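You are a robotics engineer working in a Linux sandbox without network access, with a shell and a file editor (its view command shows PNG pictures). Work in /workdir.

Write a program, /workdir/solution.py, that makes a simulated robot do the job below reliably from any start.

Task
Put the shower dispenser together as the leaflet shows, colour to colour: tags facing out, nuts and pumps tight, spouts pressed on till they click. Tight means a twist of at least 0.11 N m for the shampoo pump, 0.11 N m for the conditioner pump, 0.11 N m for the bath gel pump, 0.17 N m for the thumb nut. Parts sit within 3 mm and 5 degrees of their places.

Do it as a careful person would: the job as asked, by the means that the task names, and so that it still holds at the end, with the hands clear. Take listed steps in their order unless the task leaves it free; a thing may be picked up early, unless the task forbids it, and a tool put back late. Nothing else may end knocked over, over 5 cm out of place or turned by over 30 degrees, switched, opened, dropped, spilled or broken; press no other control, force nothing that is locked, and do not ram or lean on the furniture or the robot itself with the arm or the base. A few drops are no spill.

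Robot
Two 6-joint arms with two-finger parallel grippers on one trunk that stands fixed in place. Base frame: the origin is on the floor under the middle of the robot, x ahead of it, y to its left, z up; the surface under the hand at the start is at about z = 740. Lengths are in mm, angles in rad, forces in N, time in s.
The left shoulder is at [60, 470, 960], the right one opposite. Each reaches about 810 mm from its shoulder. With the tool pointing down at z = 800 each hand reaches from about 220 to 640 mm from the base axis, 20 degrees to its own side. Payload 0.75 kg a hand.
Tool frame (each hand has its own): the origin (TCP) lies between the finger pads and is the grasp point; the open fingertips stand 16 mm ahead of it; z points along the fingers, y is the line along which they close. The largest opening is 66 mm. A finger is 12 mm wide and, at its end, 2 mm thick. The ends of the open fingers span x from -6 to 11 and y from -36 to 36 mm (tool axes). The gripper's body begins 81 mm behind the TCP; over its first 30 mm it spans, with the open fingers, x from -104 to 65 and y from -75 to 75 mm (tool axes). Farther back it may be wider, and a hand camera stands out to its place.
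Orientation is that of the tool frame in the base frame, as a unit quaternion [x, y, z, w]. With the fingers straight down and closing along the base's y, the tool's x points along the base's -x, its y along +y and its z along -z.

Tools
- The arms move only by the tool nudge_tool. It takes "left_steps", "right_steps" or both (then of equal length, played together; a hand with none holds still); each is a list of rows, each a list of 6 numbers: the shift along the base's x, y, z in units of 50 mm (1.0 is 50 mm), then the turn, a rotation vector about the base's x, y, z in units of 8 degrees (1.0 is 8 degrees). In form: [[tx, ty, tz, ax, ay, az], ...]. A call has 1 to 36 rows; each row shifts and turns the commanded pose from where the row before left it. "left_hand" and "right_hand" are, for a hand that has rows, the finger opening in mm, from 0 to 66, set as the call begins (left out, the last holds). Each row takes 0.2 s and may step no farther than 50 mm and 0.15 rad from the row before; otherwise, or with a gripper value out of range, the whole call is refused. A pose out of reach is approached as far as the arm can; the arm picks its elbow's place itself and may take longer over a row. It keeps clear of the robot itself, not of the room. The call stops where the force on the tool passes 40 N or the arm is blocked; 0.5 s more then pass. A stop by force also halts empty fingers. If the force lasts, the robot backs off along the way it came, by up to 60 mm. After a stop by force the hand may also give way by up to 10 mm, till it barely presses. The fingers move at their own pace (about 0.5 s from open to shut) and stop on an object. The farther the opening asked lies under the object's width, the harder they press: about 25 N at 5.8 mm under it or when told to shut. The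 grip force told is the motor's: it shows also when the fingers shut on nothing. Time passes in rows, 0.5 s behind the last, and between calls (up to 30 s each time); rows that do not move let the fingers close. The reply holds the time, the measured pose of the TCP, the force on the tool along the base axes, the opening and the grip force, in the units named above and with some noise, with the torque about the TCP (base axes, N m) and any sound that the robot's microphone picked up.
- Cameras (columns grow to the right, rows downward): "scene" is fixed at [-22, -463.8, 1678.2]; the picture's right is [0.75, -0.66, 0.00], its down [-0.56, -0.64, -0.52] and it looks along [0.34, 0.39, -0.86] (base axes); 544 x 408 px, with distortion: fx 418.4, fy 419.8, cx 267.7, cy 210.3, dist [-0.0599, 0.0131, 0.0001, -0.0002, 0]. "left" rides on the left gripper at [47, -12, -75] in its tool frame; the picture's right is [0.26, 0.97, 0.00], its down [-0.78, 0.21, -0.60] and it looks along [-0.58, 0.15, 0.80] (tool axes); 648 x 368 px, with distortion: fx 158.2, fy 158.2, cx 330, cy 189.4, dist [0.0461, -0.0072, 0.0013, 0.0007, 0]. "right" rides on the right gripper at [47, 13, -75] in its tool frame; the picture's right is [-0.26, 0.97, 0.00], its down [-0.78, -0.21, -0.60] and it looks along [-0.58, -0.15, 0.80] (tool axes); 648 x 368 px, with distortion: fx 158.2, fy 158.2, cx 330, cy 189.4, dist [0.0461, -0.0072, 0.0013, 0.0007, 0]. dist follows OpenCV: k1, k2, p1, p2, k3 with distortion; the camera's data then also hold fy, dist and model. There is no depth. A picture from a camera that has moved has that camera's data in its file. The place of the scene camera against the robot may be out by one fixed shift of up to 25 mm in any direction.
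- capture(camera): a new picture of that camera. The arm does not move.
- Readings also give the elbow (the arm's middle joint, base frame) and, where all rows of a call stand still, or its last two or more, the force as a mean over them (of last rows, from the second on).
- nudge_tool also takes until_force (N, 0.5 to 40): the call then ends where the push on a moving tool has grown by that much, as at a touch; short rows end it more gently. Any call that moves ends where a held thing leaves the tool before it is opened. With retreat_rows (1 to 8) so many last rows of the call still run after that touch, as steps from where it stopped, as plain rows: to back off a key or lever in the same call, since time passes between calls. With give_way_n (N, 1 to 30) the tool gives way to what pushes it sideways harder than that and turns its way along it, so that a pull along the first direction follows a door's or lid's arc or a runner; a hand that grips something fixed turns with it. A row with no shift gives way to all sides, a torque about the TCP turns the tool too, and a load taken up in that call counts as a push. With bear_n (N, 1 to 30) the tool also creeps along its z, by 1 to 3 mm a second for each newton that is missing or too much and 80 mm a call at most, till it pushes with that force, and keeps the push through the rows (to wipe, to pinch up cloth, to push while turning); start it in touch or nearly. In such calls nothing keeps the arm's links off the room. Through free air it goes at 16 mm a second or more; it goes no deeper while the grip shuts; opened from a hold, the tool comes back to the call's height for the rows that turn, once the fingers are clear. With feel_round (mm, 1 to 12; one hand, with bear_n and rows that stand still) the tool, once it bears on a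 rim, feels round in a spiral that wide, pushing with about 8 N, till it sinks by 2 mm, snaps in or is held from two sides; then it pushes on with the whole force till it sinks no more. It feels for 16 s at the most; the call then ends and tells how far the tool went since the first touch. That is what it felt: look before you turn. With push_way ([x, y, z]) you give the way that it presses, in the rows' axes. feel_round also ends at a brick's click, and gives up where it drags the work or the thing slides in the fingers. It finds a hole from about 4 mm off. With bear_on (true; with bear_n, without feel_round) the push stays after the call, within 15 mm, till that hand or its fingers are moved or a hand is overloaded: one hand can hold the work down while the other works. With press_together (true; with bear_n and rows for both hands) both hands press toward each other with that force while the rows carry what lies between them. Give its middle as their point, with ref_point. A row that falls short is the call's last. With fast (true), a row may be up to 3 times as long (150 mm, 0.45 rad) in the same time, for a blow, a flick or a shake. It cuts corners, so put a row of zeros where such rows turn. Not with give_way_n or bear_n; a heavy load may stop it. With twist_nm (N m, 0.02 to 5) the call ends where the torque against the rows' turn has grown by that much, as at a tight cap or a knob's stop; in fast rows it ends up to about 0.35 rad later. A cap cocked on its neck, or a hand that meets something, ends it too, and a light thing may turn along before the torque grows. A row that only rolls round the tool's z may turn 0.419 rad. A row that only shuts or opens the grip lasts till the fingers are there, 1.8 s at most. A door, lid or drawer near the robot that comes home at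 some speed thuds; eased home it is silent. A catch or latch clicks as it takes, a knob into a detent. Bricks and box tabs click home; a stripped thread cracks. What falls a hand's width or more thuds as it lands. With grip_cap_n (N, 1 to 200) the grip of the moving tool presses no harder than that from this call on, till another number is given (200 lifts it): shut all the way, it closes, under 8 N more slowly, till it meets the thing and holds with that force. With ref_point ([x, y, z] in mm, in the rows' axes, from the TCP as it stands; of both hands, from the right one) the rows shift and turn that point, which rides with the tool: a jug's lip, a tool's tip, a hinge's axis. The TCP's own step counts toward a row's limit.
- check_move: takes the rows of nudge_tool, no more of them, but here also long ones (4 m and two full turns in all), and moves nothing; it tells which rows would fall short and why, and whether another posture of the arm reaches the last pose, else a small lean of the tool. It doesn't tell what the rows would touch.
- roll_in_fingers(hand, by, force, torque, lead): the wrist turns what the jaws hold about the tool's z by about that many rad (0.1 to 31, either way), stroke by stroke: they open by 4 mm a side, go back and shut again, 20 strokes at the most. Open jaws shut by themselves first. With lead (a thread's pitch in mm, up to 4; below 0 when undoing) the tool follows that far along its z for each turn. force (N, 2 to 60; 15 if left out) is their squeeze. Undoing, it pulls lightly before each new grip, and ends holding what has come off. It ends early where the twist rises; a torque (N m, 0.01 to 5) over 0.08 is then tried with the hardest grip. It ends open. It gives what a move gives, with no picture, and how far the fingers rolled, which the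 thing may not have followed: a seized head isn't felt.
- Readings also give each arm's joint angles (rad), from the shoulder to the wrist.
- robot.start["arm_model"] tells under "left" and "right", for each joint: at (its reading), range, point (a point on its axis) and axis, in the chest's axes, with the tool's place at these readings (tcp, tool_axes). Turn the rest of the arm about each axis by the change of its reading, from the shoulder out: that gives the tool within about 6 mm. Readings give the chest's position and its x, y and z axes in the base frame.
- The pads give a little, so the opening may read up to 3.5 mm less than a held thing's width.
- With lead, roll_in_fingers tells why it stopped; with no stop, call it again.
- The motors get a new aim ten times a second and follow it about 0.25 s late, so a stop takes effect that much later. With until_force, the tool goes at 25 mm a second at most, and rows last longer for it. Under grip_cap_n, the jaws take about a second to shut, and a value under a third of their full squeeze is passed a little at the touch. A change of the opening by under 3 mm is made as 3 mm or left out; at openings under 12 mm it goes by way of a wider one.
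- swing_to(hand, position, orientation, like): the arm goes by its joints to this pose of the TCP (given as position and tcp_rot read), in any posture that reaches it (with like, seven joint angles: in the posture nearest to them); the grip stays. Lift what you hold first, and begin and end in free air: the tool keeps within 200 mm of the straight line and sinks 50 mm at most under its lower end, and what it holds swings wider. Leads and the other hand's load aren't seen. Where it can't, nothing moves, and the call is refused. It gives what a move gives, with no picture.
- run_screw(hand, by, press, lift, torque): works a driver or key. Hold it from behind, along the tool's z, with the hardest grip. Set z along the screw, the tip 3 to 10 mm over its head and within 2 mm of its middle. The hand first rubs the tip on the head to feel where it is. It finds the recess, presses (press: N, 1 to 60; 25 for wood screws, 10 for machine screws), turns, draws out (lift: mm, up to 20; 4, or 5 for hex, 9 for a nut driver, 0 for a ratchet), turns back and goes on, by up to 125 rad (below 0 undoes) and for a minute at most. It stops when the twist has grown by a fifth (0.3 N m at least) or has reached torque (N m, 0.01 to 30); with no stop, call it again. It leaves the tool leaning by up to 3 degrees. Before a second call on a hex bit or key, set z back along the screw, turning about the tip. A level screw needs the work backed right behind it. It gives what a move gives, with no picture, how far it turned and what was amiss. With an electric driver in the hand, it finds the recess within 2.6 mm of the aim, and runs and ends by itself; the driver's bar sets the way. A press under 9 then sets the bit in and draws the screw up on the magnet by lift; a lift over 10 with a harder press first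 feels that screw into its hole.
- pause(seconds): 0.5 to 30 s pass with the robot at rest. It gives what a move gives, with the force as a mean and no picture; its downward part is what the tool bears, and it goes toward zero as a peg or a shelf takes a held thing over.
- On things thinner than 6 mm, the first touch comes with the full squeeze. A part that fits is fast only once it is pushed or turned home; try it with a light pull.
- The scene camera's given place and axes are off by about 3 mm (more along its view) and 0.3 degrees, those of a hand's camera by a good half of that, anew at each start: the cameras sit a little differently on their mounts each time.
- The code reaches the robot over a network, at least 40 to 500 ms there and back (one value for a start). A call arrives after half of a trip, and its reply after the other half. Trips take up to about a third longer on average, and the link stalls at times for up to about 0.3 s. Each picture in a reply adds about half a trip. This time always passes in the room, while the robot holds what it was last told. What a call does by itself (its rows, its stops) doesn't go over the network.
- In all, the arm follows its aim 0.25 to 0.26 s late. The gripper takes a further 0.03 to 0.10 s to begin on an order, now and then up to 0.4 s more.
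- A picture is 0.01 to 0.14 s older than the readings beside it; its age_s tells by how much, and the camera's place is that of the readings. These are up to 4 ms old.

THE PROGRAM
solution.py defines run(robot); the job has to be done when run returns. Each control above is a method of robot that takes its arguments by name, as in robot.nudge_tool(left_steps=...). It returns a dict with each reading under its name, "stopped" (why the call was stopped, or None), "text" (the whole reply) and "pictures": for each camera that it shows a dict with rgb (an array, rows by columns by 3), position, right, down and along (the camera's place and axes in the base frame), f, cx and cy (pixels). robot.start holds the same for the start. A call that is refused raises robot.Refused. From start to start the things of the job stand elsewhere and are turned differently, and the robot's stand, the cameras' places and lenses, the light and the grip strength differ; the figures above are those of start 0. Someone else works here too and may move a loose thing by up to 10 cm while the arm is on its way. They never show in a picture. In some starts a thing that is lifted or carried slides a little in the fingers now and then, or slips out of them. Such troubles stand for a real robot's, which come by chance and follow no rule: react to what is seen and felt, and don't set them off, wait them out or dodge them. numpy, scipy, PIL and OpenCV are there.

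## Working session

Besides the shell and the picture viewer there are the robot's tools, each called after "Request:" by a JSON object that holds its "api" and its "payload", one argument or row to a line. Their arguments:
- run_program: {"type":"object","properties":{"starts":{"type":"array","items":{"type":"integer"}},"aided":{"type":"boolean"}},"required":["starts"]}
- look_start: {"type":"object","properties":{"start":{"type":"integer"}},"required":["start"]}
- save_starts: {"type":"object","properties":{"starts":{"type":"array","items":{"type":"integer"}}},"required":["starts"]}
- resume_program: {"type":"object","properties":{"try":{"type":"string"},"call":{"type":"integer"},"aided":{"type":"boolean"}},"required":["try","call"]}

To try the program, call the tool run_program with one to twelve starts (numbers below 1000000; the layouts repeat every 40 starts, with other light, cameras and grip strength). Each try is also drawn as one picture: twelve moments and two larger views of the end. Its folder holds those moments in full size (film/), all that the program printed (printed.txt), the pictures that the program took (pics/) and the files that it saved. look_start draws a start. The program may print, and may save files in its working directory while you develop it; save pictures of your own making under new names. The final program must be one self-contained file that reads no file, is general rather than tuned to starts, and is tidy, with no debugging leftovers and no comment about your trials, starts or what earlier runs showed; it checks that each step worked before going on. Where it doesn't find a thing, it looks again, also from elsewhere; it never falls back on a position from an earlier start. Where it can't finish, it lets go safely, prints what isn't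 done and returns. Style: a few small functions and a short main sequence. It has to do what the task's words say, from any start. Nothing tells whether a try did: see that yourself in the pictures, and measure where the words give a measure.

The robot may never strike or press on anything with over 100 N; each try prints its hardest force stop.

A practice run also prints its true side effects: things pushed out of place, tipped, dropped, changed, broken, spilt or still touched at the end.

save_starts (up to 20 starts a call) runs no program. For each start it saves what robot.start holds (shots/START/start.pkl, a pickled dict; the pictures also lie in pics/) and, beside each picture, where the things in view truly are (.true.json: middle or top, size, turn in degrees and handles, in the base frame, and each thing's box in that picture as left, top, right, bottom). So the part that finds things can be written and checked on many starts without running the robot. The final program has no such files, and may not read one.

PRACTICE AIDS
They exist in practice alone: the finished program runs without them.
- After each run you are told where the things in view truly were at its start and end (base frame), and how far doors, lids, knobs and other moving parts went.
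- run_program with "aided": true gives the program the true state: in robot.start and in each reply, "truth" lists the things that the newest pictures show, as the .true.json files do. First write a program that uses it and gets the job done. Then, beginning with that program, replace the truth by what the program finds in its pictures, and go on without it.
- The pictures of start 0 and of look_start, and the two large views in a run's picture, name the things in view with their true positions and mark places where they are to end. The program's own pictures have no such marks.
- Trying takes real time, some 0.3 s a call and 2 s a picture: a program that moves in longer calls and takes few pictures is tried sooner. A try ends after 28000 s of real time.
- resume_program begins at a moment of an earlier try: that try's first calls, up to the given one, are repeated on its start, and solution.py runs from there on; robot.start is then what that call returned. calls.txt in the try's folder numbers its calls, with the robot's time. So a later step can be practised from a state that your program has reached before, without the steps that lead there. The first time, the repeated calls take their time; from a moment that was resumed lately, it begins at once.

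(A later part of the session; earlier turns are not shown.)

```bash
cd /workdir/src; cat a_kin.py b_models.py
```

```text
import numpy as np
import cv2
from collections import namedtuple
from functools import lru_cache
from heapq import heapify, heappop, heappush
from itertools import islice, product
from operator import itemgetter
from numpy.linalg import inv, norm
from scipy.spatial import ConvexHull, cKDTree
from scipy.spatial.transform import Rotation
from notes import note  # DEV

# ---------------------------------------------------------------- poses

TABLE = 740.0
DEG = np.pi / 180
UP = np.array([0.0, 0.0, 1.0])
UNITS = np.array([1, 1, 1, DEG, DEG, DEG])  # DEV


def unit(v):
    return v / (norm(v, axis=-1, keepdims=True) + 1e-12)


def shift(x=0.0, y=0.0, z=0.0):
    m = np.eye(4)
    m[:3, 3] = x, y, z
    return m


def turn(axis, angle):
    """A turn about the x (0), y (1) or z (2) axis."""
    i, j = (axis + 1) % 3, (axis + 2) % 3
    m = np.eye(4)
    m[i, i] = m[j, j] = np.cos(angle)
    m[j, i] = np.sin(angle)
    m[i, j] = -m[j, i]
    return m


def pose_of(six):
    """The pose given by a shift and a rotation vector."""
    m = shift(*six[:3])
    m[:3, :3] = cv2.Rodrigues(np.array(six[3:], float))[0]
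    return m


def six_of(pose):
    return np.r_[pose[:3, 3], Rotation.from_matrix(pose[:3, :3]).as_rotvec()]


def gap(a, b):
    """Shift and rotation vector, in base axes, that lead from pose a to pose b."""
    return np.r_[b[:3, 3] - a[:3, 3], Rotation.from_matrix(b[:3, :3] @ a[:3, :3].T).as_rotvec()]


def moved(pose, six):
    m = pose_of(six)
    m[:3, :3] = m[:3, :3] @ pose[:3, :3]
    m[:3, 3] += pose[:3, 3]
    return m


def apply(pose, points):
    return np.asarray(points, float) @ pose[:3, :3].T + pose[:3, 3]


def on_table(x, y, yaw, z=0.0):
    return shift(x, y, TABLE + z) @ turn(2, yaw)


def yaw_of(pose):
    return np.arctan2(pose[1, 0], pose[0, 0])


def tilt_of(pose):
    return np.arccos(np.clip(pose[2, 2], -1, 1))


def tool_down(yaw=0.0, lean=0.0, way=None):
    """Fingers down, the camera looking toward `yaw`, the fingers leaning out toward `way`."""
    way = yaw if way is None else way
    return turn(2, way) @ turn(1, -lean) @ turn(2, yaw - way) @ turn(1, np.pi)


# ---------------------------------------------------------------- arm kinematics

SHOULDER = {"left": np.array([60.0, 470.0, 960.0]), "right": np.array([60.0, -470.0, 960.0])}
UPPER, CRANK, FOREARM, HAND = np.hypot(59.55, 300), np.arctan2(59.55, 300), 300.0, 199.8
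JOINT_LOW = np.array([-3.054, -1.815, CRANK + 0.17, -3.054, 0.17, -3.054])
JOINT_HIGH = np.array([3.054, 1.2217, 2.75, 3.054, 2.199, 3.054])
JOINT_AXIS = (2, 1, 1, 2, 1, 2)
LINK = (np.eye(4), np.eye(4), shift(59.55, 0, 300), shift(z=FOREARM), np.eye(4), np.eye(4))


def frames(side, q):
    """The frame behind each of the six joints, then that of the tool."""
    out = [shift(*SHOULDER[side])]
    for link, axis, angle in zip(LINK, JOINT_AXIS, q):
        out.append(out[-1] @ link @ turn(axis, angle))
    return np.array(out[1:] + [out[-1] @ shift(z=HAND)])


def forward(side, q):
    return frames(side, q)[-1]


def inverse(side, tool):
    """Joint angles, elbow up, for a tool pose; None where it is too far."""
    wrist = tool[:3, 3] - tool[:3, 2] * HAND - SHOULDER[side]
    cos = (wrist @ wrist - UPPER ** 2 - FOREARM ** 2) / (2 * UPPER * FOREARM)
    if abs(cos) > 1:
        return None
    bend = np.arccos(cos)
    swing = np.arctan2(wrist[1], wrist[0])
    rise = np.arctan2(norm(wrist[:2]), wrist[2]) - np.arctan2(FOREARM * np.sin(bend), UPPER + FOREARM * cos)
    w = (turn(2, swing) @ turn(1, rise + bend)).T @ tool
    return np.array([swing, rise - CRANK, bend + CRANK, np.arctan2(w[1, 2], w[0, 2]),
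                     np.arccos(np.clip(w[2, 2], -1, 1)), np.arctan2(w[2, 1], -w[2, 0])])


def jacobian(side, q):
    f = frames(side, q)
    axes = f[range(6), :3, JOINT_AXIS]
    return np.r_[np.cross(axes, f[6, :3, 3] - f[:6, :3, 3]).T, axes.T]


def weight_torque(q):
    """About what the arm's own weight puts on each joint (N m)."""
    sin, cos = np.sin([q[1] + q[2], q[3], q[4]]), np.cos([q[1] + q[2], q[3], q[4]])
    elbow = 3.75 * sin[0] + 0.9 * (sin[0] * cos[2] + cos[0] * cos[1] * sin[2])
    return np.array([0, elbow + 6.12 * np.sin(q[1] + CRANK), elbow, -0.9 * sin[0] * sin[1] * sin[2],
                     0.9 * (cos[0] * sin[2] + sin[0] * cos[1] * cos[2]), 0])
from a_kin import *  # DEV

# ---------------------------------------------------------------- shapes of the parts


class Model:
    """A thing made of convex pieces, each given as (material, corner points)."""

    def __init__(self, pieces, step=2.0):
        self.pieces, self.corners = pieces, np.vstack([corners for _, corners in pieces])
        self.material = np.array([material for material, _ in pieces] + ["none"])
        planes, samples = [], []
        for k, (_, corners) in enumerate(pieces):
            hull = ConvexHull(corners)
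            faces = hull.equations
            planes.append(np.unique(faces.round(4) + 0.0, axis=0))
            for (f, j), g in np.ndenumerate(hull.neighbors):
                if g > f and faces[f, :3] @ faces[g, :3] < 0.9995:
                    a, b = corners[np.delete(hull.simplices[f], j)]
                    n = max(1, round(norm(b - a) / step))
                    samples += [(k, *(a + (b - a) * (i + 0.5) / n), *unit(b - a), *faces[f], *faces[g]) for i in range(n)]
        self.first = np.cumsum([0] + [len(p) for p in planes[:-1]])
        self.planes = np.vstack(planes)
        piece, self.points, self.tangent, self.face1, self.face2 = np.split(np.array(samples), [1, 4, 7, 11], 1)
        self.piece = piece[:, 0].astype(int)
        self.centre = (self.points.min(0) + self.points.max(0)) / 2
        self.radius = norm(self.points - self.centre, axis=1).max() + step

    def cast(self, eye, rays):
        """How far each ray goes before it meets the thing, and the piece that it meets (-1: none)."""
        slope = (rays @ self.planes[:, :3].T).astype(np.float32)
        slope[slope == 0] = 1e-9
        t = -(self.planes @ np.r_[eye, 1]).astype(np.float32) / slope
        enter = np.maximum.reduceat(np.where(slope < 0, t, 0), self.first, 1)
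        leave = np.minimum.reduceat(np.where(slope > 0, t, np.inf), self.first, 1)
        enter[enter > leave] = np.inf
        depth = enter.min(1)
        return depth, np.where(np.isfinite(depth), enter.argmin(1), -1)

    def outline(self, eye, clear=0.012):
        """The samples where, seen from `eye`, a material ends; their outward directions; the material."""
        e = np.r_[eye, 1]
        i = np.flatnonzero((self.face1 @ e) * (self.face2 @ e) < 0)
        reach, rays = norm(self.points[i] - eye, axis=1), unit(self.points[i] - eye)
        out = unit(np.cross(self.tangent[i], rays))
        out *= np.sign(np.sum(out * (self.face1[i, :3] + self.face2[i, :3]), 1))[:, None]
        (d0, inner), (d1, outer), (_, beyond) = (self.cast(eye, rays + out * s) for s in (-3e-4, 3e-4, clear))
        own, of = self.material[self.piece[i]], self.material
        ok = ((of[inner] == own) & ((inner == self.piece[i]) | (d0 > reach - 1)) & (of[outer] != own)
              & (of[beyond] == of[outer]) & (d1 > reach - 1.5) & (own != "unseen"))
        return i[ok], out[ok], own[ok]


def box(x0, x1, y0, y1, z0, z1):
    return np.array(list(product((x0, x1), (y0, y1), (z0, z1))), float)


def lathe(profile, x=0.0, y=0.0, sides=24):
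    a = np.arange(sides) * 2 * np.pi / sides
    return np.vstack([np.c_[x + r * np.cos(a), y + r * np.sin(a), np.full(sides, z)] for r, z in profile])


def round_square(half, radius, z):
    return [((half - radius + radius * np.cos(a)) * sx, (half - radius + radius * np.sin(a)) * sy, z)
            for sx, sy, a in product((1, -1), (1, -1), np.linspace(0, np.pi / 2, 4))]


PITCH, POST, ROW, CLIP = 75.0, 128.0, 5.0, -46.3
BAY = {"green": -PITCH, "pink": 0.0, "yellow": PITCH}


def holder_shape():
    pieces = [("steel", box(-144.6, 144.6, -55, 54.6, 7.6, 7.9)), ("steel", box(-144.6, 144.6, 51.3, 54.6, 7.9, 84.8))]
    for x, s in product(BAY.values(), (-1, 1)):
        pieces += [("black", box(x - 26.7, x + 26.7, ROW + s * 23.8, ROW + s * 26.7, 7.9, 27.7)),
                   ("black", box(x + s * 23.8, x + s * 26.7, ROW - 26.7, ROW + 26.7, 7.9, 27.7)),
                   ("black", box(x + s * 25.6, x + s * 28.9, CLIP - 5.9, CLIP + 5.9, 7.9, 22))]
        pieces += [("black", box(x + s * 20.1, x + s * 28.9, CLIP + t * 3, CLIP + t * 5.9, 7.9, 22)) for t in (-1, 1)]
    for x in (-POST, POST):
        pieces += [("bright", lathe([(6.6, 8), (6.6, 121.7)], x, ROW, 16)), ("unseen", lathe([(3, 121.7), (3, 138)], x, ROW, 8))]
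    return pieces


def refill_shape(colour):
    body = round_square(21.6, 9.6, 0.5) + round_square(22.8, 9.6, 3) + round_square(22.8, 9.6, 104) + round_square(15.6, 12.6, 111.2)
    return [(colour, np.array(body)), (colour, lathe([(11.8, 111.2), (11.8, 137.2)]))]


def tag_shape(colour):
    return [(colour, np.r_[box(-25, 25, -2, 2, 1.8, 31.7), box(-23.2, 23.2, -2, 2, 0, 33.5)])]


def plate_shape():
    return ([("slate", box(-142, 142, -21.9, 21.9, 0, 6))]
            + [("bright", lathe([(13.9, 6), (13.9, 6.1)], x)) for x in BAY.values()]
            + [("black", lathe([(3.9, 6), (3.9, 6.1)], x, sides=12)) for x in (-POST, POST)])


def nut_shape():
    return [("steel", lathe([(11.9, 10.2), (11.9, 11.5)])), ("black", lathe([(3.4, 11.6), (3.4, 11.7)], sides=12))]


def pump_shape(colour):
    """The origin is the middle of the collar's lower rim."""
    white = ([(6.7, 17.6), (6.7, 26)], [(3, 26), (3, 35.2)], [(5.2, 0), (5.2, -17.5), (2, -25.8)], [(2, -25.8), (2, -108)])
    return [(colour, lathe([(16.1, 0), (16.1, 16), (14.8, 17.6)]))] + [("white", lathe(p, sides=12)) for p in white]


def spout_shape(colour):
    root, bend, mouth = (apply(shift(0, -y, z) @ turn(0, tilt * DEG), lathe([(r, 0)], sides=8))
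                         for r, y, z, tilt in ((3.3, 10, 15.8, 90), (2.8, 32.8, 15.8, 90), (2.5, 36.4, 12.2, 135)))
    return [(colour, lathe([(11.4, 0.3), (11.9, 19), (11.4, 20)])), (colour, np.r_[root, bend]), (colour, np.r_[bend, mouth])]


@lru_cache(None)
def fingers(opening):
    pieces = []
    for s in (-1, 1):
        wedge = np.r_[box(-2.2, 8.4, 0.3, 2.1, 15.2, 15.2), box(20.2, 20.2, 7.3, 29.2, -45, -45), box(-29.7, -29.7, 8.5, 26.9, -57.4, -57.4)]
        knuckle = lathe([(10, 7.3), (10, 26.9)], 16.4, -50, 12)[:, [0, 2, 1]]
        for corners in (wedge, knuckle, box(-18.9, 18.3, 7.3, 26.9, -81, -56)):
            pieces.append(("black", (corners + [0, opening / 2, 0]) * [1, s, 1]))
    return Model(pieces, 1.0)


def spins(count):
    return [turn(2, 2 * np.pi * k / count) for k in range(count)]


PADS = shift(1.5, 0, 9)


def grips(point, width, yaws, leans, cost=0.0):
    """Ways to hold a part at a point: (cost, pose of the tool in the part's frame, width held)."""
    return [(cost, shift(*point) @ tool_down(yaw * DEG, lean * DEG) @ inv(PADS), width)
            for yaw, lean in product(yaws, range(-leans, leans + 1, 8))]


class Thing:
    """Something on the table.

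    solids: upright blocks (x0, x1, y0, y1, z0, z1, r), grown sideways by r, that the hands keep off.
    grips, alike: how it can be held, and which turns leave it the same.
    askew: by how many degrees a hand may lean sideways, since the shutting fingers will tilt it.
    rests: how it can lie on the table, the usual way first; rock: how far it may be tilted from that.
    place: where it belongs, in the holder's frame; thread, pitch: how far and how fast it screws down to there.
    ledges: the heights above its seat at which it can catch on its way in.
    """

    solids, grips, alike, rests, rock, step = (), (), spins(1), spins(1), 0.01, 1.2
    askew, ledges, thread, pitch = (), (), 0.0, 0.0

    def __init__(self, name, place=None, *colour):
        self.name, self.place, self.model = name, place, Model(self.shape(*colour), self.step)
        self.pose, self.last_seen, self.seat, self.done = None, None, None, False

    def turned_like(self, pose, other):
        """Of the poses that look the same as this one, that which is nearest to the other."""
        angle, step = yaw_of(inv(pose) @ other), 2 * np.pi / len(self.alike)
        return pose @ turn(2, angle if step < 1 else step * round(angle / step))

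    def top(self, pose):
        return (self.model.corners @ pose[2, :3]).max() + pose[2, 3]


class Holder(Thing):
    shape, step = staticmethod(holder_shape), 2.5
    solids = ([(-145, 145, -55, 55, 0, 8, 0), (-145, 145, 51, 55, 0, 86, 0)]
              + [(x, x, ROW, ROW, 0, z, r) for x in (-POST, POST) for z, r in ((122, 6.5), (138, 3))]
              + [(x + d - 4.5, x + d + 4.5, CLIP - 6, CLIP + 6, 0, 22, 0) for x in BAY.values() for d in (-24.5, 24.5)])
    grips = (sum((grips((x, ROW, 18), 4, (90, 270), 48) for x in (-100, -25, 25, 100)), [])
             + sum((grips((x, -20, 18), 4, (0, 180), 48) for x in BAY.values()), [])
             + sum((grips((x, ROW, z), 13, range(0, 360, 20), 56, z / 20) for x in (-POST, POST) for z in (35, 65)), [])
             + sum((grips((x, 53, 60), 4, (0, 180), 48, 4) for x in (-120, 0, 120)), []))


class Tag(Thing):
    shape = staticmethod(tag_shape)
    solids, ledges, rock = [(-25, 25, -2.5, 2.5, 0, 34, 0)], [14.0], 0.03
    rests = [shift(z=5), shift(), shift(z=2) @ turn(0, -90 * DEG)]
    grips = grips((0, 0, 26), 5, (0, 180), 64) + grips((0, 0, 27), 50, (90, 270), 96, 1)


class Refill(Thing):
    shape = staticmethod(refill_shape)
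    solids, alike, ledges = [(-14, 14, -14, 14, 0, 110, 9), (0, 0, 0, 0, 0, 138, 12.5)], spins(4), [20.0]
    rests = [shift(), shift(z=22.8) @ turn(1, 90 * DEG)]
    grips = grips((0, 0, 95), 46, range(0, 360, 90), 88) + grips((0, 0, 127), 24, range(0, 360, 15), 56, 2)


class Plate(Thing):
    shape = staticmethod(plate_shape)
    solids, alike, ledges, rests = [(-142, 142, -22, 22, 0, 6, 0)], spins(2), [24.0, 16.5], [shift(z=12), shift()]
    grips = grips((0, 0, 3), 44, (0, 180), 48) + sum((grips((x, 0, 4.5), 50, (90, 270), 32, 4) for x in (-PITCH / 2, PITCH / 2)), [])


class Nut(Thing):
    shape = staticmethod(nut_shape)
    solids, alike, ledges = [(0, 0, 0, 0, 0, 12, 12.5)], spins(18), [5.0]
    thread, pitch, twists, hold = 6.0, 1.0, (0.13, 0.23), (9, 24)
    grips = grips((0, 0, 8.5), 24, range(0, 360, 20), 48)
    askew = (-12, 12)


class Pump(Thing):
    shape = staticmethod(pump_shape)
    solids = [(0, 0, 0, 0, z0, z1, r) for z0, z1, r in ((0, 17, 16.5), (-22, 26, 7), (-110, 36, 3))]
    alike, ledges, rests, rock = spins(24), [116.0, 7.5], [shift(z=16) @ turn(1, 85 * DEG)], 0.08
    thread, pitch, twists, hold = 6.0, 3.0, (0.11, 0.17), (11, 33)
    grips = (sum((grips((0, 0, 8.5), 33, {roll, -roll, 180 + roll, 180 - roll}, 136, roll / 14) for roll in (0, 10, 20, 28)), [])
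             + sum((grips((0, 0, z), width, (-30, -15, 0, 15, 30, 150, 165, 180, 195, 210), 136, 5 + abs(z) / 40)
                    for z, width in ((29, 6), (-35, 4), (-55, 4), (-75, 4), (-95, 4))), []))


class Spout(Thing):
    shape = staticmethod(spout_shape)
    solids, ledges = [(0, 0, 0, 0, 0, 20, 12.5), (-3.5, 3.5, -38, 0, 10, 19, 0)], [9.0]
    rests = [shift()] + [shift(z=11.7) @ turn(1, way * DEG) @ turn(2, way * DEG / 6) for way in (90, -90)]
    grips = grips((0, 0, 11), 24, (90, 270), 88) + grips((0, 0, 11), 24, (50, 70, 110, 130, 230, 250, 290, 310), 56, 0.7)
    askew = (-22, -11, 11, 22)


class Fixture(Thing):
    """Something that is only in the way."""

    material, step, alike = "white", 4.0, spins(2)

    def shape(self):
        return [(self.material, lathe([(r, block[4]), (r, block[5])]) if r else box(*block)) for *block, r in self.solids]


class PumpStand(Fixture):
    solids = [(-85, 85, -35, 35, 0, 4, 0), (-85, 85, -20, 20, 116, 120, 0), (-85, -81, -20, 20, 4, 116, 0), (81, 85, -20, 20, 4, 116, 0)]


class TagStand(Fixture):
    material, solids = "steel", [(-110, 110, -20, 20, 0, 5, 0), (-110, 110, -8, 8, 5, 14, 0)]


class PlateRest(Fixture):
    solids = [(x, x + 10, y0, y1, 0, z, 0) for x in (-45, 35) for y0, y1, z in ((-30, 30, 12), (-30, -24, 20), (24, 30, 20))]


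class Roll(Fixture):
    solids, alike = [(0, 0, 0, 0, 0, 230, 56)], spins(24)


class Leaflet(Fixture):
    material, alike = "steel", spins(1)
    solids = [(-211, 211, z * 0.49 - 2, 195, 0, z + 20, 0) for z in range(0, 261, 19)]

    def shape(self):
        return [(self.material, apply(turn(0, -26 * DEG), box(-210, 210, 0, 2, 0, 297)))]


HOLDER = Model(holder_shape(), 2.5)  # DEV
```

```bash
cd /workdir/src; cat c_vision.py
```

```text
from b_models import *  # DEV

# ---------------------------------------------------------------- fitting shapes to pictures


class Picture:
    """One picture, with the camera's pose as it was given and the things known to stand in the way."""

    def __init__(self, data):
        self.rgb = np.ascontiguousarray(data["rgb"], np.uint8)
        self.size = np.array(self.rgb.shape[1::-1])
        self.focal = np.array([data["f"], data.get("fy", data["f"])])
        self.centre = np.array([data["cx"], data["cy"]]) - 0.5
        self.dist = np.array(data.get("dist", np.zeros(5)), float)
        u, _, v = np.linalg.svd(np.array([data["right"], data["down"], data["along"]], float).T)
        self.given = shift(*data["position"])
        self.given[:3, :3] = u @ v
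        self.screens = []

    def pixels(self, points):
        """Where points of the camera's frame show."""
        z = np.maximum(points[..., 2], 1e-3)
        x, y = points[..., 0] / z, points[..., 1] / z
        r = np.minimum(x * x + y * y, 6.5)
        k1, k2, p1, p2 = self.dist[:4]
        g = 1 + k1 * r + k2 * r * r
        xy = np.stack([x * g + 2 * p1 * x * y + p2 * (r + 2 * x * x), y * g + p1 * (r + 2 * y * y) + 2 * p2 * x * y], -1)
        return np.clip(xy * self.focal + self.centre, -9e3, 9e3)

    def rays(self, pixels):
        xy = ((np.asarray(pixels, float) - self.centre) / self.focal).reshape(-1, 1, 2)
        xy = cv2.undistortPointsIter(xy, np.eye(3), self.dist, None, None, (3, 30, 1e-8))[:, 0]
        return unit(np.c_[xy, np.ones(len(xy))])

    def shows(self, points, screens=None, border=3):
        """Which points of the camera's frame are in the picture and not hidden."""
        uv = self.pixels(points)
        ok = (points[:, 2] > 10) & np.all((uv > border) & (uv < self.size - 1 - border), 1)
        reach, rays = norm(points, axis=1), unit(points)
        for model, pose in self.screens if screens is None else screens:
            near = ok & (norm(np.cross(rays, apply(pose, model.centre)), axis=1) < model.radius)
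            if near.any():
                ok[near] = model.cast(inv(pose)[:3, 3], rays[near] @ pose[:3, :3])[0] > reach[near] - 1
        return ok


@lru_cache(4)
def smoothed(picture):
    """The picture a little blurred: as it is, and in linear light."""
    levels = np.linspace(0, 1, 256, dtype=np.float32)
    return [cv2.GaussianBlur(cv2.LUT(picture.rgb, 255 * levels ** power), (0, 0), 0.6) for power in (1, 2.2)]


def sample(image, pixels):
    return cv2.remap(image, pixels.astype(np.float32), None, cv2.INTER_LINEAR, borderMode=cv2.BORDER_REPLICATE)


HUE = {"green": (-0.7, 1.6, -0.9), "pink": (0.7, -1.6, 0.9), "yellow": (0.2, 0.75, -2.7)}


def likeness(colours, material):
    """For rows of colours taken across an edge: a number that falls where the material ends."""
    r, g, b = np.moveaxis(colours, -1, 0)
    light = r + g + b + 15
    level = light.mean(-1, keepdims=True)
    if material == "black":
        return -light / level
    if material == "white":
        return 3 * b / level
    if material == "bright":
        return -np.cumsum(norm(np.diff(colours, axis=-2, prepend=colours[..., :1, :]), axis=-1), -1) / level
    return {"green": 2 * (g - r), "pink": 2 * (r + b - 2 * g), "yellow": r + g - 2 * b}.get(material, 3 * (b - r)) / light


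def visible_outline(picture, model, pose, screens=None):
    """Outline of a model at `pose` in the camera's frame: its points, pixels, normals and materials."""
    i, out, material = model.outline(inv(pose)[:3, 3])
    points, out = apply(pose, model.points[i]), out @ pose[:3, :3].T
    uv = picture.pixels(points)
    along = unit(picture.pixels(points + model.tangent[i] @ pose[:3, :3].T * 0.1) - uv)
    normal = along[:, ::-1] * [1, -1]
    normal *= np.sign(np.sum(normal * (picture.pixels(points + out * 0.1) - uv), 1))[:, None]
    keep = np.unique(np.c_[(uv / 1.5).round(), normal.round()], axis=0, return_index=True)[1]
    aside = out * norm(points, axis=1)[:, None] * 2 / picture.focal[0]
    for s in (-1, 1):
        keep = keep[picture.shows((points + s * aside)[keep], screens)]
    return model.points[i[keep]], uv[keep], normal[keep], material[keep]


def nearest_edges(picture, uv, normal, material, reach):
    """Along each normal: how far off the best edge of that material lies, and how sure it is (0 to 1)."""
    steps = np.arange(-reach - 1.5, reach + 1.6, 0.5)
    line = uv[:, None] + normal[:, None] * steps[:, None]
    beside = (normal[:, ::-1] * [0.8, -0.8])[:, None]
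    soft, linear = (sum(sample(image, line + s * beside) for s in (-1, 0, 1)) / 3 for image in smoothed(picture))
    like = np.zeros(soft.shape[:2])
    for m in set(material):
        like[material == m] = likeness(soft[material == m], m)
        if m in HUE:
            linear[material == m] += (linear[material == m] @ HUE[m])[..., None] * HUE[m]
    slope = norm(linear[:, 1:-3] - linear[:, 3:-1] + linear[:, :-4] - linear[:, 4:], axis=2)
    peak = (slope[:, 1:-1] >= slope[:, :-2]) & (slope[:, 1:-1] > slope[:, 2:])
    steps = steps[3:-3]
    score = np.where(peak, np.minimum(like[:, 1:-5] - like[:, 5:-1], 0.6), 0) * np.exp(-0.5 * (steps / reach) ** 2)
    row, best = np.arange(len(uv)), score.argmax(1)
    a, b, c = (slope[row, best + k] for k in range(3))
    offset = steps[best] + np.clip(0.25 * (a - c) / np.minimum(a - 2 * b + c, -1e-6), -0.25, 0.25)
    return offset, np.clip((score[row, best] - 0.04) / 0.12, 0, 1)


class Fit:
    """The pose that lays a model's outline on the edges of one or more views.

    A view is (picture, pose of the reference frame in the camera's, screens); `spread` is how far
    the guess may be off along and about the axes of the frame `about`, by default its own.
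    """

    def __init__(self, views, model, guess, spread, reaches=(6, 4, 3, 2), about=None):
        self.pose, self.share, self.count, self.information = guess, 0.0, 0, np.zeros((6, 6))
        about = guess if about is None else about
        inner, x, prior = inv(about) @ guess, np.zeros(6), np.diag(1 / np.square(spread))
        for reach in reaches:
            pairs, sure = [], []
            for picture, frame, screens in views:
                points, uv, normal, material = visible_outline(picture, model, frame @ about @ pose_of(x) @ inner, screens)
                if len(uv):
                    offset, weight = nearest_edges(picture, uv, normal, material, reach)
                    pairs.append((picture, frame @ about, apply(inner, points), uv + normal * offset[:, None], normal))
                    sure.extend(weight)
            self.shown = len(sure)
            if len(sure) < 8:
                return
            for softness in (0.5, 0.35, 0.25):
                miss = self.misses(pairs, x + np.eye(7, 6) * 1e-4)
                miss, slopes = miss[6], (miss[:6] - miss[6]) / 1e-4
                weight = np.array(sure) / (1 + (miss / (reach * softness)) ** 2) * 2 / reach ** 2
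                information = slopes * weight @ slopes.T
                x -= np.linalg.solve(information + prior, slopes @ (weight * miss) + prior @ x)
        hit = (np.array(sure) > 0) & (abs(self.misses(pairs, [x])[0]) < 1.2)
        self.pose, self.share, self.count, self.information = about @ pose_of(x) @ inner, hit.mean(), hit.sum(), information

    def worth(self):
        return self.count / (self.shown + 20)

    @staticmethod
    def misses(pairs, sixes):
        steps = np.array([pose_of(x) for x in sixes])
        out = []
        for picture, frame, points, edge, normal in pairs:
            poses = (frame @ steps).transpose(0, 2, 1)
            out.append(np.sum((picture.pixels(points @ poses[:, :3, :3] + poses[:, 3:, :3]) - edge) * normal, -1))
        return np.hstack(out)


def fit_on_table(views, thing, guess, off):
    """Fit a resting thing that may be `off` mm from the guess."""
    spread = [off, off, 1.5, thing.rock, thing.rock, off / thing.model.radius]
    fit = Fit(views, thing.model, guess, spread, (7, 5, 4, 3, 2), shift(*guess[:3, 3]))
    fit.pose = thing.turned_like(fit.pose, guess)
    return fit


# ---------------------------------------------------------------- finding things by their colours

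LEVELS = np.array([4, 11, 17, 24, 31, 50, 75, 100, 118, 160, 215])
WOOD = np.array([0.23, -0.35])
WHOLE_TABLE = (160, 920, -635, 650)


def ramp(values, none, full):
    return np.clip((values - none) / (full - none), 0, 1)


def colour_maps(picture):
    """For each material, how much each pixel looks like it (0 to 255), with the wood as white balance."""
    r, g, b = np.moveaxis(np.log(smoothed(picture)[0] + 8), -1, 0)
    red, blue, light = r - g, b - g, g - 4.8
    wood = np.hypot(red - WOOD[0], blue - WOOD[1]) < 0.12
    if wood.mean() > 0.03:
        red, blue, light = (c - np.float32(np.median(c[wood]) - w) for c, w in zip((red, blue, light), (*WOOD, 0)))
    grey = ramp(np.hypot(red, blue), 0.33, 0.18)
    maps = {"green": ramp(red, -0.1, -0.2) * ramp(blue, -0.15, -0.35), "pink": ramp(red + blue, 0.1, 0.28),
            "yellow": ramp(blue + 1.5 * red - 0.2 * light, -0.09, -0.22) * ramp(red, 0.04, 0.12), "steel": grey,
            "white": grey * ramp(light, -0.5, 0.1), "slate": grey * ramp(light, 0.4, -0.1), "black": grey * ramp(light, -0.4, -0.9)}
    return {material: (image * 255).astype(np.uint8) for material, image in maps.items()}


def blot(picture, mask, points):
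    """Clear the mask where the hull of some points of the camera's frame shows."""
    points = points[points[:, 2] > 0.3 * norm(points, axis=1)]
    if len(points):
        hull = cv2.convexHull(picture.pixels(points).round().astype(np.int32))
        cv2.polylines(cv2.fillConvexPoly(mask, hull, 0), [hull], True, 0, 4)


def spread_out(points, count):
    """Some of the points, as far apart as they can be."""
    chosen, far = [], np.full(len(points), np.inf)
    while len(chosen) < count and far.max() > 3:
        chosen.append(points[far.argmax()])
        far = np.minimum(far, norm(points - chosen[-1], axis=1))
    return chosen


def probes(model, rest):
    """For each material of a resting thing, points in and around it: (level, x and y, weight)."""
    rng, edge, out = np.random.default_rng(0), apply(rest, model.points), {}
    for material in sorted(set(model.material) - {"bright", "unseen", "none"}):
        own = model.material[model.piece] == material
        a = np.sort(rng.choice(np.flatnonzero(own), 6000))
        b = a[np.lexsort((rng.random(len(a)), model.piece[a]))]
        inside = edge[a] + (edge[b] - edge[a]) * rng.uniform(0.05, 0.5, (len(a), 1))
        around = edge[a] + 7 * unit(rng.normal(size=inside.shape) * [1, 1, 0])
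        around = around[cKDTree(np.r_[inside, edge[a]][:, :2]).query(around[:, :2])[0] > 5]
        depth = cKDTree(around[:, :2]).query(inside[:, :2])[0]
        for points, weight in ((inside[depth > 6.5], 1), (around, -1)):
            level = LEVELS[abs(points[:, 2:] - LEVELS).argmin(1)]
            chosen = spread_out(np.c_[points[:, :2], level][abs(points[:, 2] - level) < 3.6], 60)
            out.setdefault(material, []).extend((p[2], p[:2], weight / len(chosen)) for p in chosen)
    return out


class Finder:
    """Lays the colours of some pictures over the table, level by level, and scans them for a shape."""

    def __init__(self, pictures, cameras, area=WHOLE_TABLE):
        self.pictures, self.cameras, self.area = pictures, cameras, area
        self.maps = [colour_maps(p) for p in pictures]
        self.open = [{kind: np.full(p.size[::-1], 255, np.uint8) for kind in (*BAY, "grey", "high", "low")} for p in pictures]
        for picture, masks in zip(pictures, self.open):
            for (model, pose), kind in product(picture.screens, ("high", "low")):
                for k in range(len(model.pieces)):
                    blot(picture, masks[kind], apply(pose, model.points[model.piece == k]))

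    def rule_out(self, thing):
        """Let nothing else be found in the pixels that a known thing explains or hides."""
        for k, (material, _) in enumerate(thing.model.pieces):
            points = apply(thing.pose, thing.model.points[thing.model.piece == k])
            for picture, camera, masks in zip(self.pictures, self.cameras, self.open):
                blot(picture, masks.get(material, masks["grey"]), apply(inv(camera), points))
                blot(picture, masks["low"], apply(inv(camera), points[points[:, 2] > TABLE + 36]))

    def layer(self, material, level, cell, pad):
        """The share of the views that show the material, for each cell at that height."""
        x, y = (np.arange(low + (1.5 - pad) * cell, high + (pad + 4) * cell, 4 * cell) for low, high in (self.area[:2], self.area[2:]))
        grid = np.stack(np.meshgrid(x, y, TABLE + level, indexing="ij"), -1)[:, :, 0]
        total = np.zeros((2, 4 * len(x), 4 * len(y)), np.float32)
        for picture, camera, maps, masks in zip(self.pictures, self.cameras, self.maps, self.open):
            points = apply(inv(camera), grid)
            weight = (points[..., 2] > 0.3 * norm(points, axis=-1)) * (300 / np.clip(norm(points, axis=-1), 200, 600)) ** 3
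            uv, weight = (cv2.resize(a.astype(np.float32), None, fx=4, fy=4) for a in (picture.pixels(points), weight))
            weight *= cv2.remap(masks.get(material, masks["grey"]) & masks["low" if level < 36 else "high"], uv, None, cv2.INTER_NEAREST)
            total[0] += weight * cv2.remap(maps[material], uv, None, cv2.INTER_LINEAR)
            total[1] += weight
        return cv2.GaussianBlur(((total[0] / 255 + 3) / (total[1] + 10)) ** 2, (0, 0), 0.5)

    def scan(self, thing, rest, count=4):
        """The likeliest poses of a thing that rests in a given way, each with its score."""
        cell, spots = (3.0 if thing.model.radius < 80 else 6.0), probes(thing.model, rest)
        pad = int(max(norm(xy) for group in spots.values() for _, xy, _ in group) / cell) + 2
        layers = {(m, level): self.layer(m, level, cell, pad) for m in spots for level in {spot[0] for spot in spots[m]}}
        nx, ny = (int((high - low) / cell) for low, high in (self.area[:2], self.area[2:]))
        span = 2 * np.pi / (len(thing.alike) if abs(rest[2, 2]) > 0.9 else 1)
        best, best_yaw = np.zeros((nx, ny), np.float32), np.zeros((nx, ny))
        for yaw in np.arange(0, span, 2 / pad):
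            score, spin = 1, turn(2, yaw)[:2, :2] / cell
            for material, group in spots.items():
                match = np.zeros((nx, ny), np.float32)
                for level, xy, weight in group:
                    i, j = (spin @ xy + pad).round().astype(int)
                    cv2.scaleAdd(layers[material, level][i:i + nx, j:j + ny], weight, match, match)
                score = score * np.maximum(match if material == thing.model.material[0] else 0.4 + match, 0)
            best_yaw[score > best] = yaw
            best = np.maximum(best, score)
        found = []
        for _ in range(count):
            i, j = np.unravel_index(best.argmax(), best.shape)
            found.append((best[i, j], on_table(self.area[0] + i * cell, self.area[2] + j * cell, best_yaw[i, j]) @ rest))
            cv2.circle(best, (int(j), int(i)), 6, 0, -1)
        return found

    def check(self, thing, pose, others):
        """Fit a thing near a pose in the views that show it best."""
        views = []
        for picture, camera in zip(self.pictures, self.cameras):
            points = apply(inv(camera) @ pose, thing.model.points[::len(thing.model.points) // 30])
            screens = picture.screens + [(other.model, inv(camera) @ other.pose) for other in others]
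            shown = picture.shows(points, screens).mean() if picture.shows(points, []).mean() > 0.3 else 0
            views.append((shown ** 2 / norm(points, axis=1).mean(), (picture, inv(camera), screens)))
        views = [view for worth, view in sorted(views, key=lambda v: -v[0])[:3] if worth > 0]
        return fit_on_table(views, thing, pose, 6)

    def find(self, thing, rests, others, least):
        """The best pose for a thing at which that share of its outline is seen; None if there is none."""
        best = (0.03, None)
        for score, pose in sorted((c for rest in rests for c in self.scan(thing, rest)), key=lambda c: -c[0])[:8]:
            if score > best[0]:
                fit = self.check(thing, pose, others)
                if fit.share > least and score * fit.share ** 2 > best[0]:
                    best = (score * fit.share ** 2, fit.pose)
                    self.last = np.array([score, fit.share])  # DEV
        return best[1]
```

```bash
cd /workdir/src; cat d_arm.py
```

```text
from c_vision import *  # DEV

# ---------------------------------------------------------------- calibration and arm control


JITTER = np.array([1.2, 1.8, 2.5, 2.5, 3, 3.5]) / 1000


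class Trouble(Exception):
    """A step that did not work."""


class Stopped(Trouble):
    """A move that the robot ended early."""


class OutOfReach(Trouble):
    """A step for which there is no room."""


class Calibration:
    """Kalman filter over what the joint readings hide, with the holder as its landmark.

    For each arm: six joint offsets, six droops under weight, the camera's shift and turn on its
    mount and the shoulder's on the trunk. Then the holder's x, y and yaw.
    """

    PART = {"left": slice(0, 24), "right": slice(24, 48)}

    def __init__(self):
        arm = np.r_[np.array([1.2, 1.2, 1.2, 2.5, 1.5, 2.5]) * DEG, np.array([0, 0.05, 0.1, 0.3, 0.3, 0]) * DEG,
                    1.7, 1.7, 2.4, [0.2 * DEG] * 3, 3, 3, 2, [0.3 * DEG] * 3]
        self.x = np.zeros(51)
        self.cov = np.diag(np.r_[arm, arm, 0, 0, 0] ** 2)

    def state(self, side, x=None):
        return (self.x if x is None else x)[self.PART[side]].reshape(4, 6)

    def holder(self, x=None):
        return on_table(*(self.x if x is None else x)[48:])

    def loosen_holder(self, by, pose=None):
        """Allow for the holder standing that many mm off."""
        self.cov[48:, 48:] += np.diag([by, by, by / 150]) ** 2
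        if pose is not None:
            self.x[48:] = *pose[:2, 3], yaw_of(pose)

    def bend(self, side, q, x=None):
        offsets, droops = self.state(side, x)[:2]
        return offsets + droops * weight_torque(q)

    def trunk(self, side, x=None):
        return shift(*SHOULDER[side]) @ pose_of(self.state(side, x)[3]) @ shift(*-SHOULDER[side])

    def tool(self, side, q, x=None):
        return self.trunk(side, x) @ forward(side, q + self.bend(side, q, x))

    def mount(self, arm, x=None):
        return arm.mount @ pose_of(self.state(arm.side, x)[2])

    def camera(self, picture, x=None):
        return self.tool(picture.arm.side, picture.q, x) @ self.mount(picture.arm, x)

    def loosen_joints(self, side):
        """Allow for what the model misses from one posture to the next."""
        offsets = np.arange(6) + self.PART[side].start
        self.cov[offsets, offsets] += (0.05 * DEG) ** 2

    def learn(self, expected, fit):
        """Take in a fit in the camera's frame; expected(x) is the pose that a state foretells for it."""
        def miss(x):
            return six_of(inv(fit.pose) @ expected(x))
        noise = inv(fit.information + np.eye(6) * 1e-6) * 3 + np.diag(np.r_[[0.3] * 3, [0.1 * DEG] * 3] ** 2)
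        x = self.x
        for _ in range(2):
            now = miss(x)
            slopes = np.array([(miss(x + e * 1e-5) - now) / 1e-5 for e in np.eye(len(x))]).T
            gain = self.cov @ slopes.T @ inv(slopes @ self.cov @ slopes.T + noise)
            x = self.x - gain @ (now + slopes @ (self.x - x))
        note('learn', fit.share, fit.count, 'before', miss(self.x) / UNITS, 'holder', x[48:] / [1, 1, DEG])  # DEV
        self.x, self.cov = x, self.cov - gain @ slopes @ self.cov


class Arm:
    """Moves one arm through joint angles, allowing for the slack that friction leaves in each joint."""

    def __init__(self, robot, side, calibration):
        self.robot, self.side, self.calibration = robot, side, calibration
        self.sounds, self.held, self.in_hand, self.parked = "", None, None, False
        self.take(robot.start)
        self.aim = self.q + self.sag(self.q)
        self.heading = np.zeros(6)
        self.slack = np.c_[np.zeros(6), np.ones(6)]
        self.slack_cov = np.array([np.diag([0.003, 0.2]) ** 2] * 6)
        self.mount = inv(forward(side, self.q)) @ Picture(robot.start["pictures"][side]).given
        self.pictures = 0

    def take(self, reply):
        side = self.side
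        q = np.delete(reply[side + "_joint angles"], 2) * ([1] * 6 if side == "right" else [-1, 1, 1, -1, 1, -1])
        read = shift(*reply[side + "_position"])
        read[:3, :3] = Rotation.from_quat(reply[side + "_tcp_rot"]).as_matrix()
        fine = inverse(side, moved(read, gap(read, forward(side, q)) * [0, 0, 0, 0.5, 0.5, 0.5]))
        self.q = q if fine is None or abs(fine - q).max() > 0.05 else fine
        self.opening, self.grip = reply[side + "_gripper_width"], reply[side + "_grasp_force"]
        self.reply, self.sounds = reply, self.sounds + str(reply.get("heard") or "")

    def tool(self, q=None):
        return self.calibration.tool(self.side, self.q if q is None else q)

    def joints(self, tool, margin=0.03):
        """The joint readings at which the tool truly has this pose; None where it cannot."""
        q = inverse(self.side, inv(self.calibration.trunk(self.side)) @ tool)
        if q is not None:
            q = q - self.calibration.bend(self.side, q - self.calibration.state(self.side)[0])
            if np.all((q > JOINT_LOW + margin) & (q < JOINT_HIGH - margin)):
                return q
        return None

    def play(self, q):
        return ([2.2, 10.5, 7.5, 2, 3.5, 3] + [0, 1.25, 0, 3, 3, 0] * abs(weight_torque(q))) / 1000

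    def sag(self, q):
        return [0, -3.3, -1.2, -5, -5, 0] * weight_torque(q) / 1000

    def aim_for(self, q):
        return q + self.sag(q) + self.slack[:, 0] + self.slack[:, 1] * self.heading * self.play(q)

    def send(self, aims, opening=None, **options):
        rows = []
        for a, b in zip([self.aim, *aims], aims):
            step = gap(forward(self.side, a), forward(self.side, b))
            only_rolls = abs(b - a)[:5].max() < 1e-6
            n = int(max(norm(step[:3]) / 49, norm(step[3:]) / (0.41 if only_rolls else 0.147))) + 1
            rows += [(step / n / [50, 50, 50, 8 * DEG, 8 * DEG, 8 * DEG]).tolist()] * n
        if opening is not None:
            options[self.side + "_hand"] = float(opening)
        for i in range(0, len(rows), 36):
            self.take(self.robot.nudge_tool(**{self.side + "_steps": rows[i:i + 36]}, **options))
            if self.reply["stopped"]:
                note('STOPPED', self.reply["stopped"])  # DEV
                self.aim = self.q + self.sag(self.q) + self.slack[:, 0]
                raise Stopped(f"the {self.side} arm was stopped: {self.reply['stopped']}")
        self.aim = np.array(aims[-1])

    def follow(self, path, free=True, **options):
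        """Go through joint readings, one a row. In free air the outcome tells more about the slack."""
        start, aims = self.q, []
        for a, b in zip([start, *path], path):
            self.heading = np.where(abs(b - a) > 2e-4, np.sign(b - a), self.heading)
            aims.append(self.aim_for(b))
        self.send(aims + aims[-1:], **options)
        if free:
            travel = min(abs(self.q - start).max(), 0.5)
            for j, (lag, play) in enumerate(zip(self.aim - self.q - self.sag(self.q), self.play(self.q))):
                cov = self.slack_cov[j] + np.diag([play * 0.15, 0.03]) ** 2 * (travel + 0.05)
                h = np.array([1, self.heading[j] * play])
                gain = cov @ h / (h @ cov @ h + JITTER[j] ** 2)
                self.slack[j] += gain * (lag - h @ self.slack[j])
                self.slack_cov[j] = cov - np.outer(gain, h @ cov)

    def line(self, goal, step, start):
        """Joint readings along the straight way between two poses; None where it leaves the reach."""
        way = gap(start, goal)
        n = int(max(norm(way[:3]), norm(way[3:]) * 300) / step) + 1
        path = [self.joints(moved(start, way * k / n), -0.03) for k in range(1, n + 1)]
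        return None if any(q is None for q in path) else path

    def sweep(self, a, b, step=42.0, straight=False):
        """Joint readings from a to b, evenly spaced in the joints or along the tool's straight way."""
        if straight:
            path = self.line(self.tool(b), step, self.tool(a))
            return path if path and abs(np.diff([a, *path], axis=0)).max() < 0.3 else None
        tools = [forward(self.side, a + (b - a) * t) for t in np.linspace(0, 1, 7)]
        fastest = max(max(norm(g[:3]), norm(g[3:]) * 330) for g in map(gap, tools, tools[1:])) * 6
        return list(np.linspace(a, b, int(fastest / step) + 2)[1:])

    def go(self, goal, step=25.0, **options):
        path = self.line(goal, step, self.tool())
        if path is None:
            raise Trouble(f"the {self.side} arm cannot reach there")
        self.follow(path, **options)

    def settle(self, goal, within=0.8, tries=4):
        """Correct till the tool is that near to a pose."""
        for k in range(tries):
            miss = gap(self.tool(), goal)
            if norm(miss * [1, 1, 0.4, 30, 30, 30]) < within:
                break
            self.go(goal)
        note('settle', k, gap(self.tool(), goal) / [1, 1, 1, DEG, DEG, DEG])  # DEV

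    def swing(self, axis, grip, first, last, step, lead=0.0, **options):
        """Carry a grip round the z of `axis` from one angle to another, going down by `lead` for each turn."""
        angles = np.linspace(first, last, int(abs(last - first) / step) + 2)
        path = [self.joints(axis @ shift(z=-lead * abs(a - first) / 2 / np.pi) @ turn(2, a) @ grip, -0.03) for a in angles]
        if any(q is None for q in path):
            raise Trouble(f"the {self.side} arm cannot turn that far")
        aims = []
        for a, b in zip(path, path[1:]):
            self.heading = np.clip((b - a) / step / 0.02, -1, 1)
            aims.append(self.aim_for(b))
        self.send(aims, **options)

    def angle_round(self, axis, grip, first, last):
        """At which angle of a swing the tool stands."""
        angles = np.linspace(first, last, 25)
        paths = [(self.joints(axis @ turn(2, a) @ grip, -0.1), a) for a in angles]
        near = min((norm(q - self.q), a) for q, a in paths if q is not None)[1]
        return near + yaw_of(inv(axis @ turn(2, near)) @ self.tool() @ inv(grip))

    def stir(self, tool, radius):
        """Go once round a pose, and rock a little about the upright."""
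        angles = np.linspace(0, 2.3 * np.pi, 12)
        path = [self.joints(moved(tool, radius * np.array([np.cos(a), np.sin(a), 0, 0, 0, np.sin(2 * a) / 200])), -0.03) for a in angles]
        self.follow([q for q in path + [self.joints(tool, -0.03)] if q is not None] or [self.q], free=False)

    def hold(self, thing, in_hand=None):
        """Note what the fingers hold now; its weight changes the slack."""
        self.held, self.in_hand, self.held_width = thing, in_hand, self.opening
        if thing is None:
            self.slack = self.bare_slack
        else:
            self.bare_slack = self.slack.copy()
            self.slack_cov[1:5, 0, 0] += 0.004 ** 2 * isinstance(thing, (Refill, Plate))

    def jaws(self, opening):
        """Open or shut the fingers, with the arm pushing no way, and wait till they are there."""
        self.heading = np.zeros(6)
        self.send([self.aim_for(self.q)] * 2, opening)
        for _ in range(3):
            if self.grip < 12 if opening == 0 else abs(self.opening - opening) > 3:
                self.send([self.aim])

    def look(self):
        picture = Picture(self.robot.capture(camera=self.side)["pictures"][self.side])
        self.pictures += 1
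        mount = inv(forward(self.side, self.q)) @ picture.given
        self.mount = moved(self.mount, gap(self.mount, mount) / self.pictures)
        self.q = inverse(self.side, picture.given @ inv(self.mount))
        picture.arm, picture.q = self, self.q
        picture.screens = [(fingers(round(self.opening)), inv(self.calibration.mount(self)))]
        return picture
```

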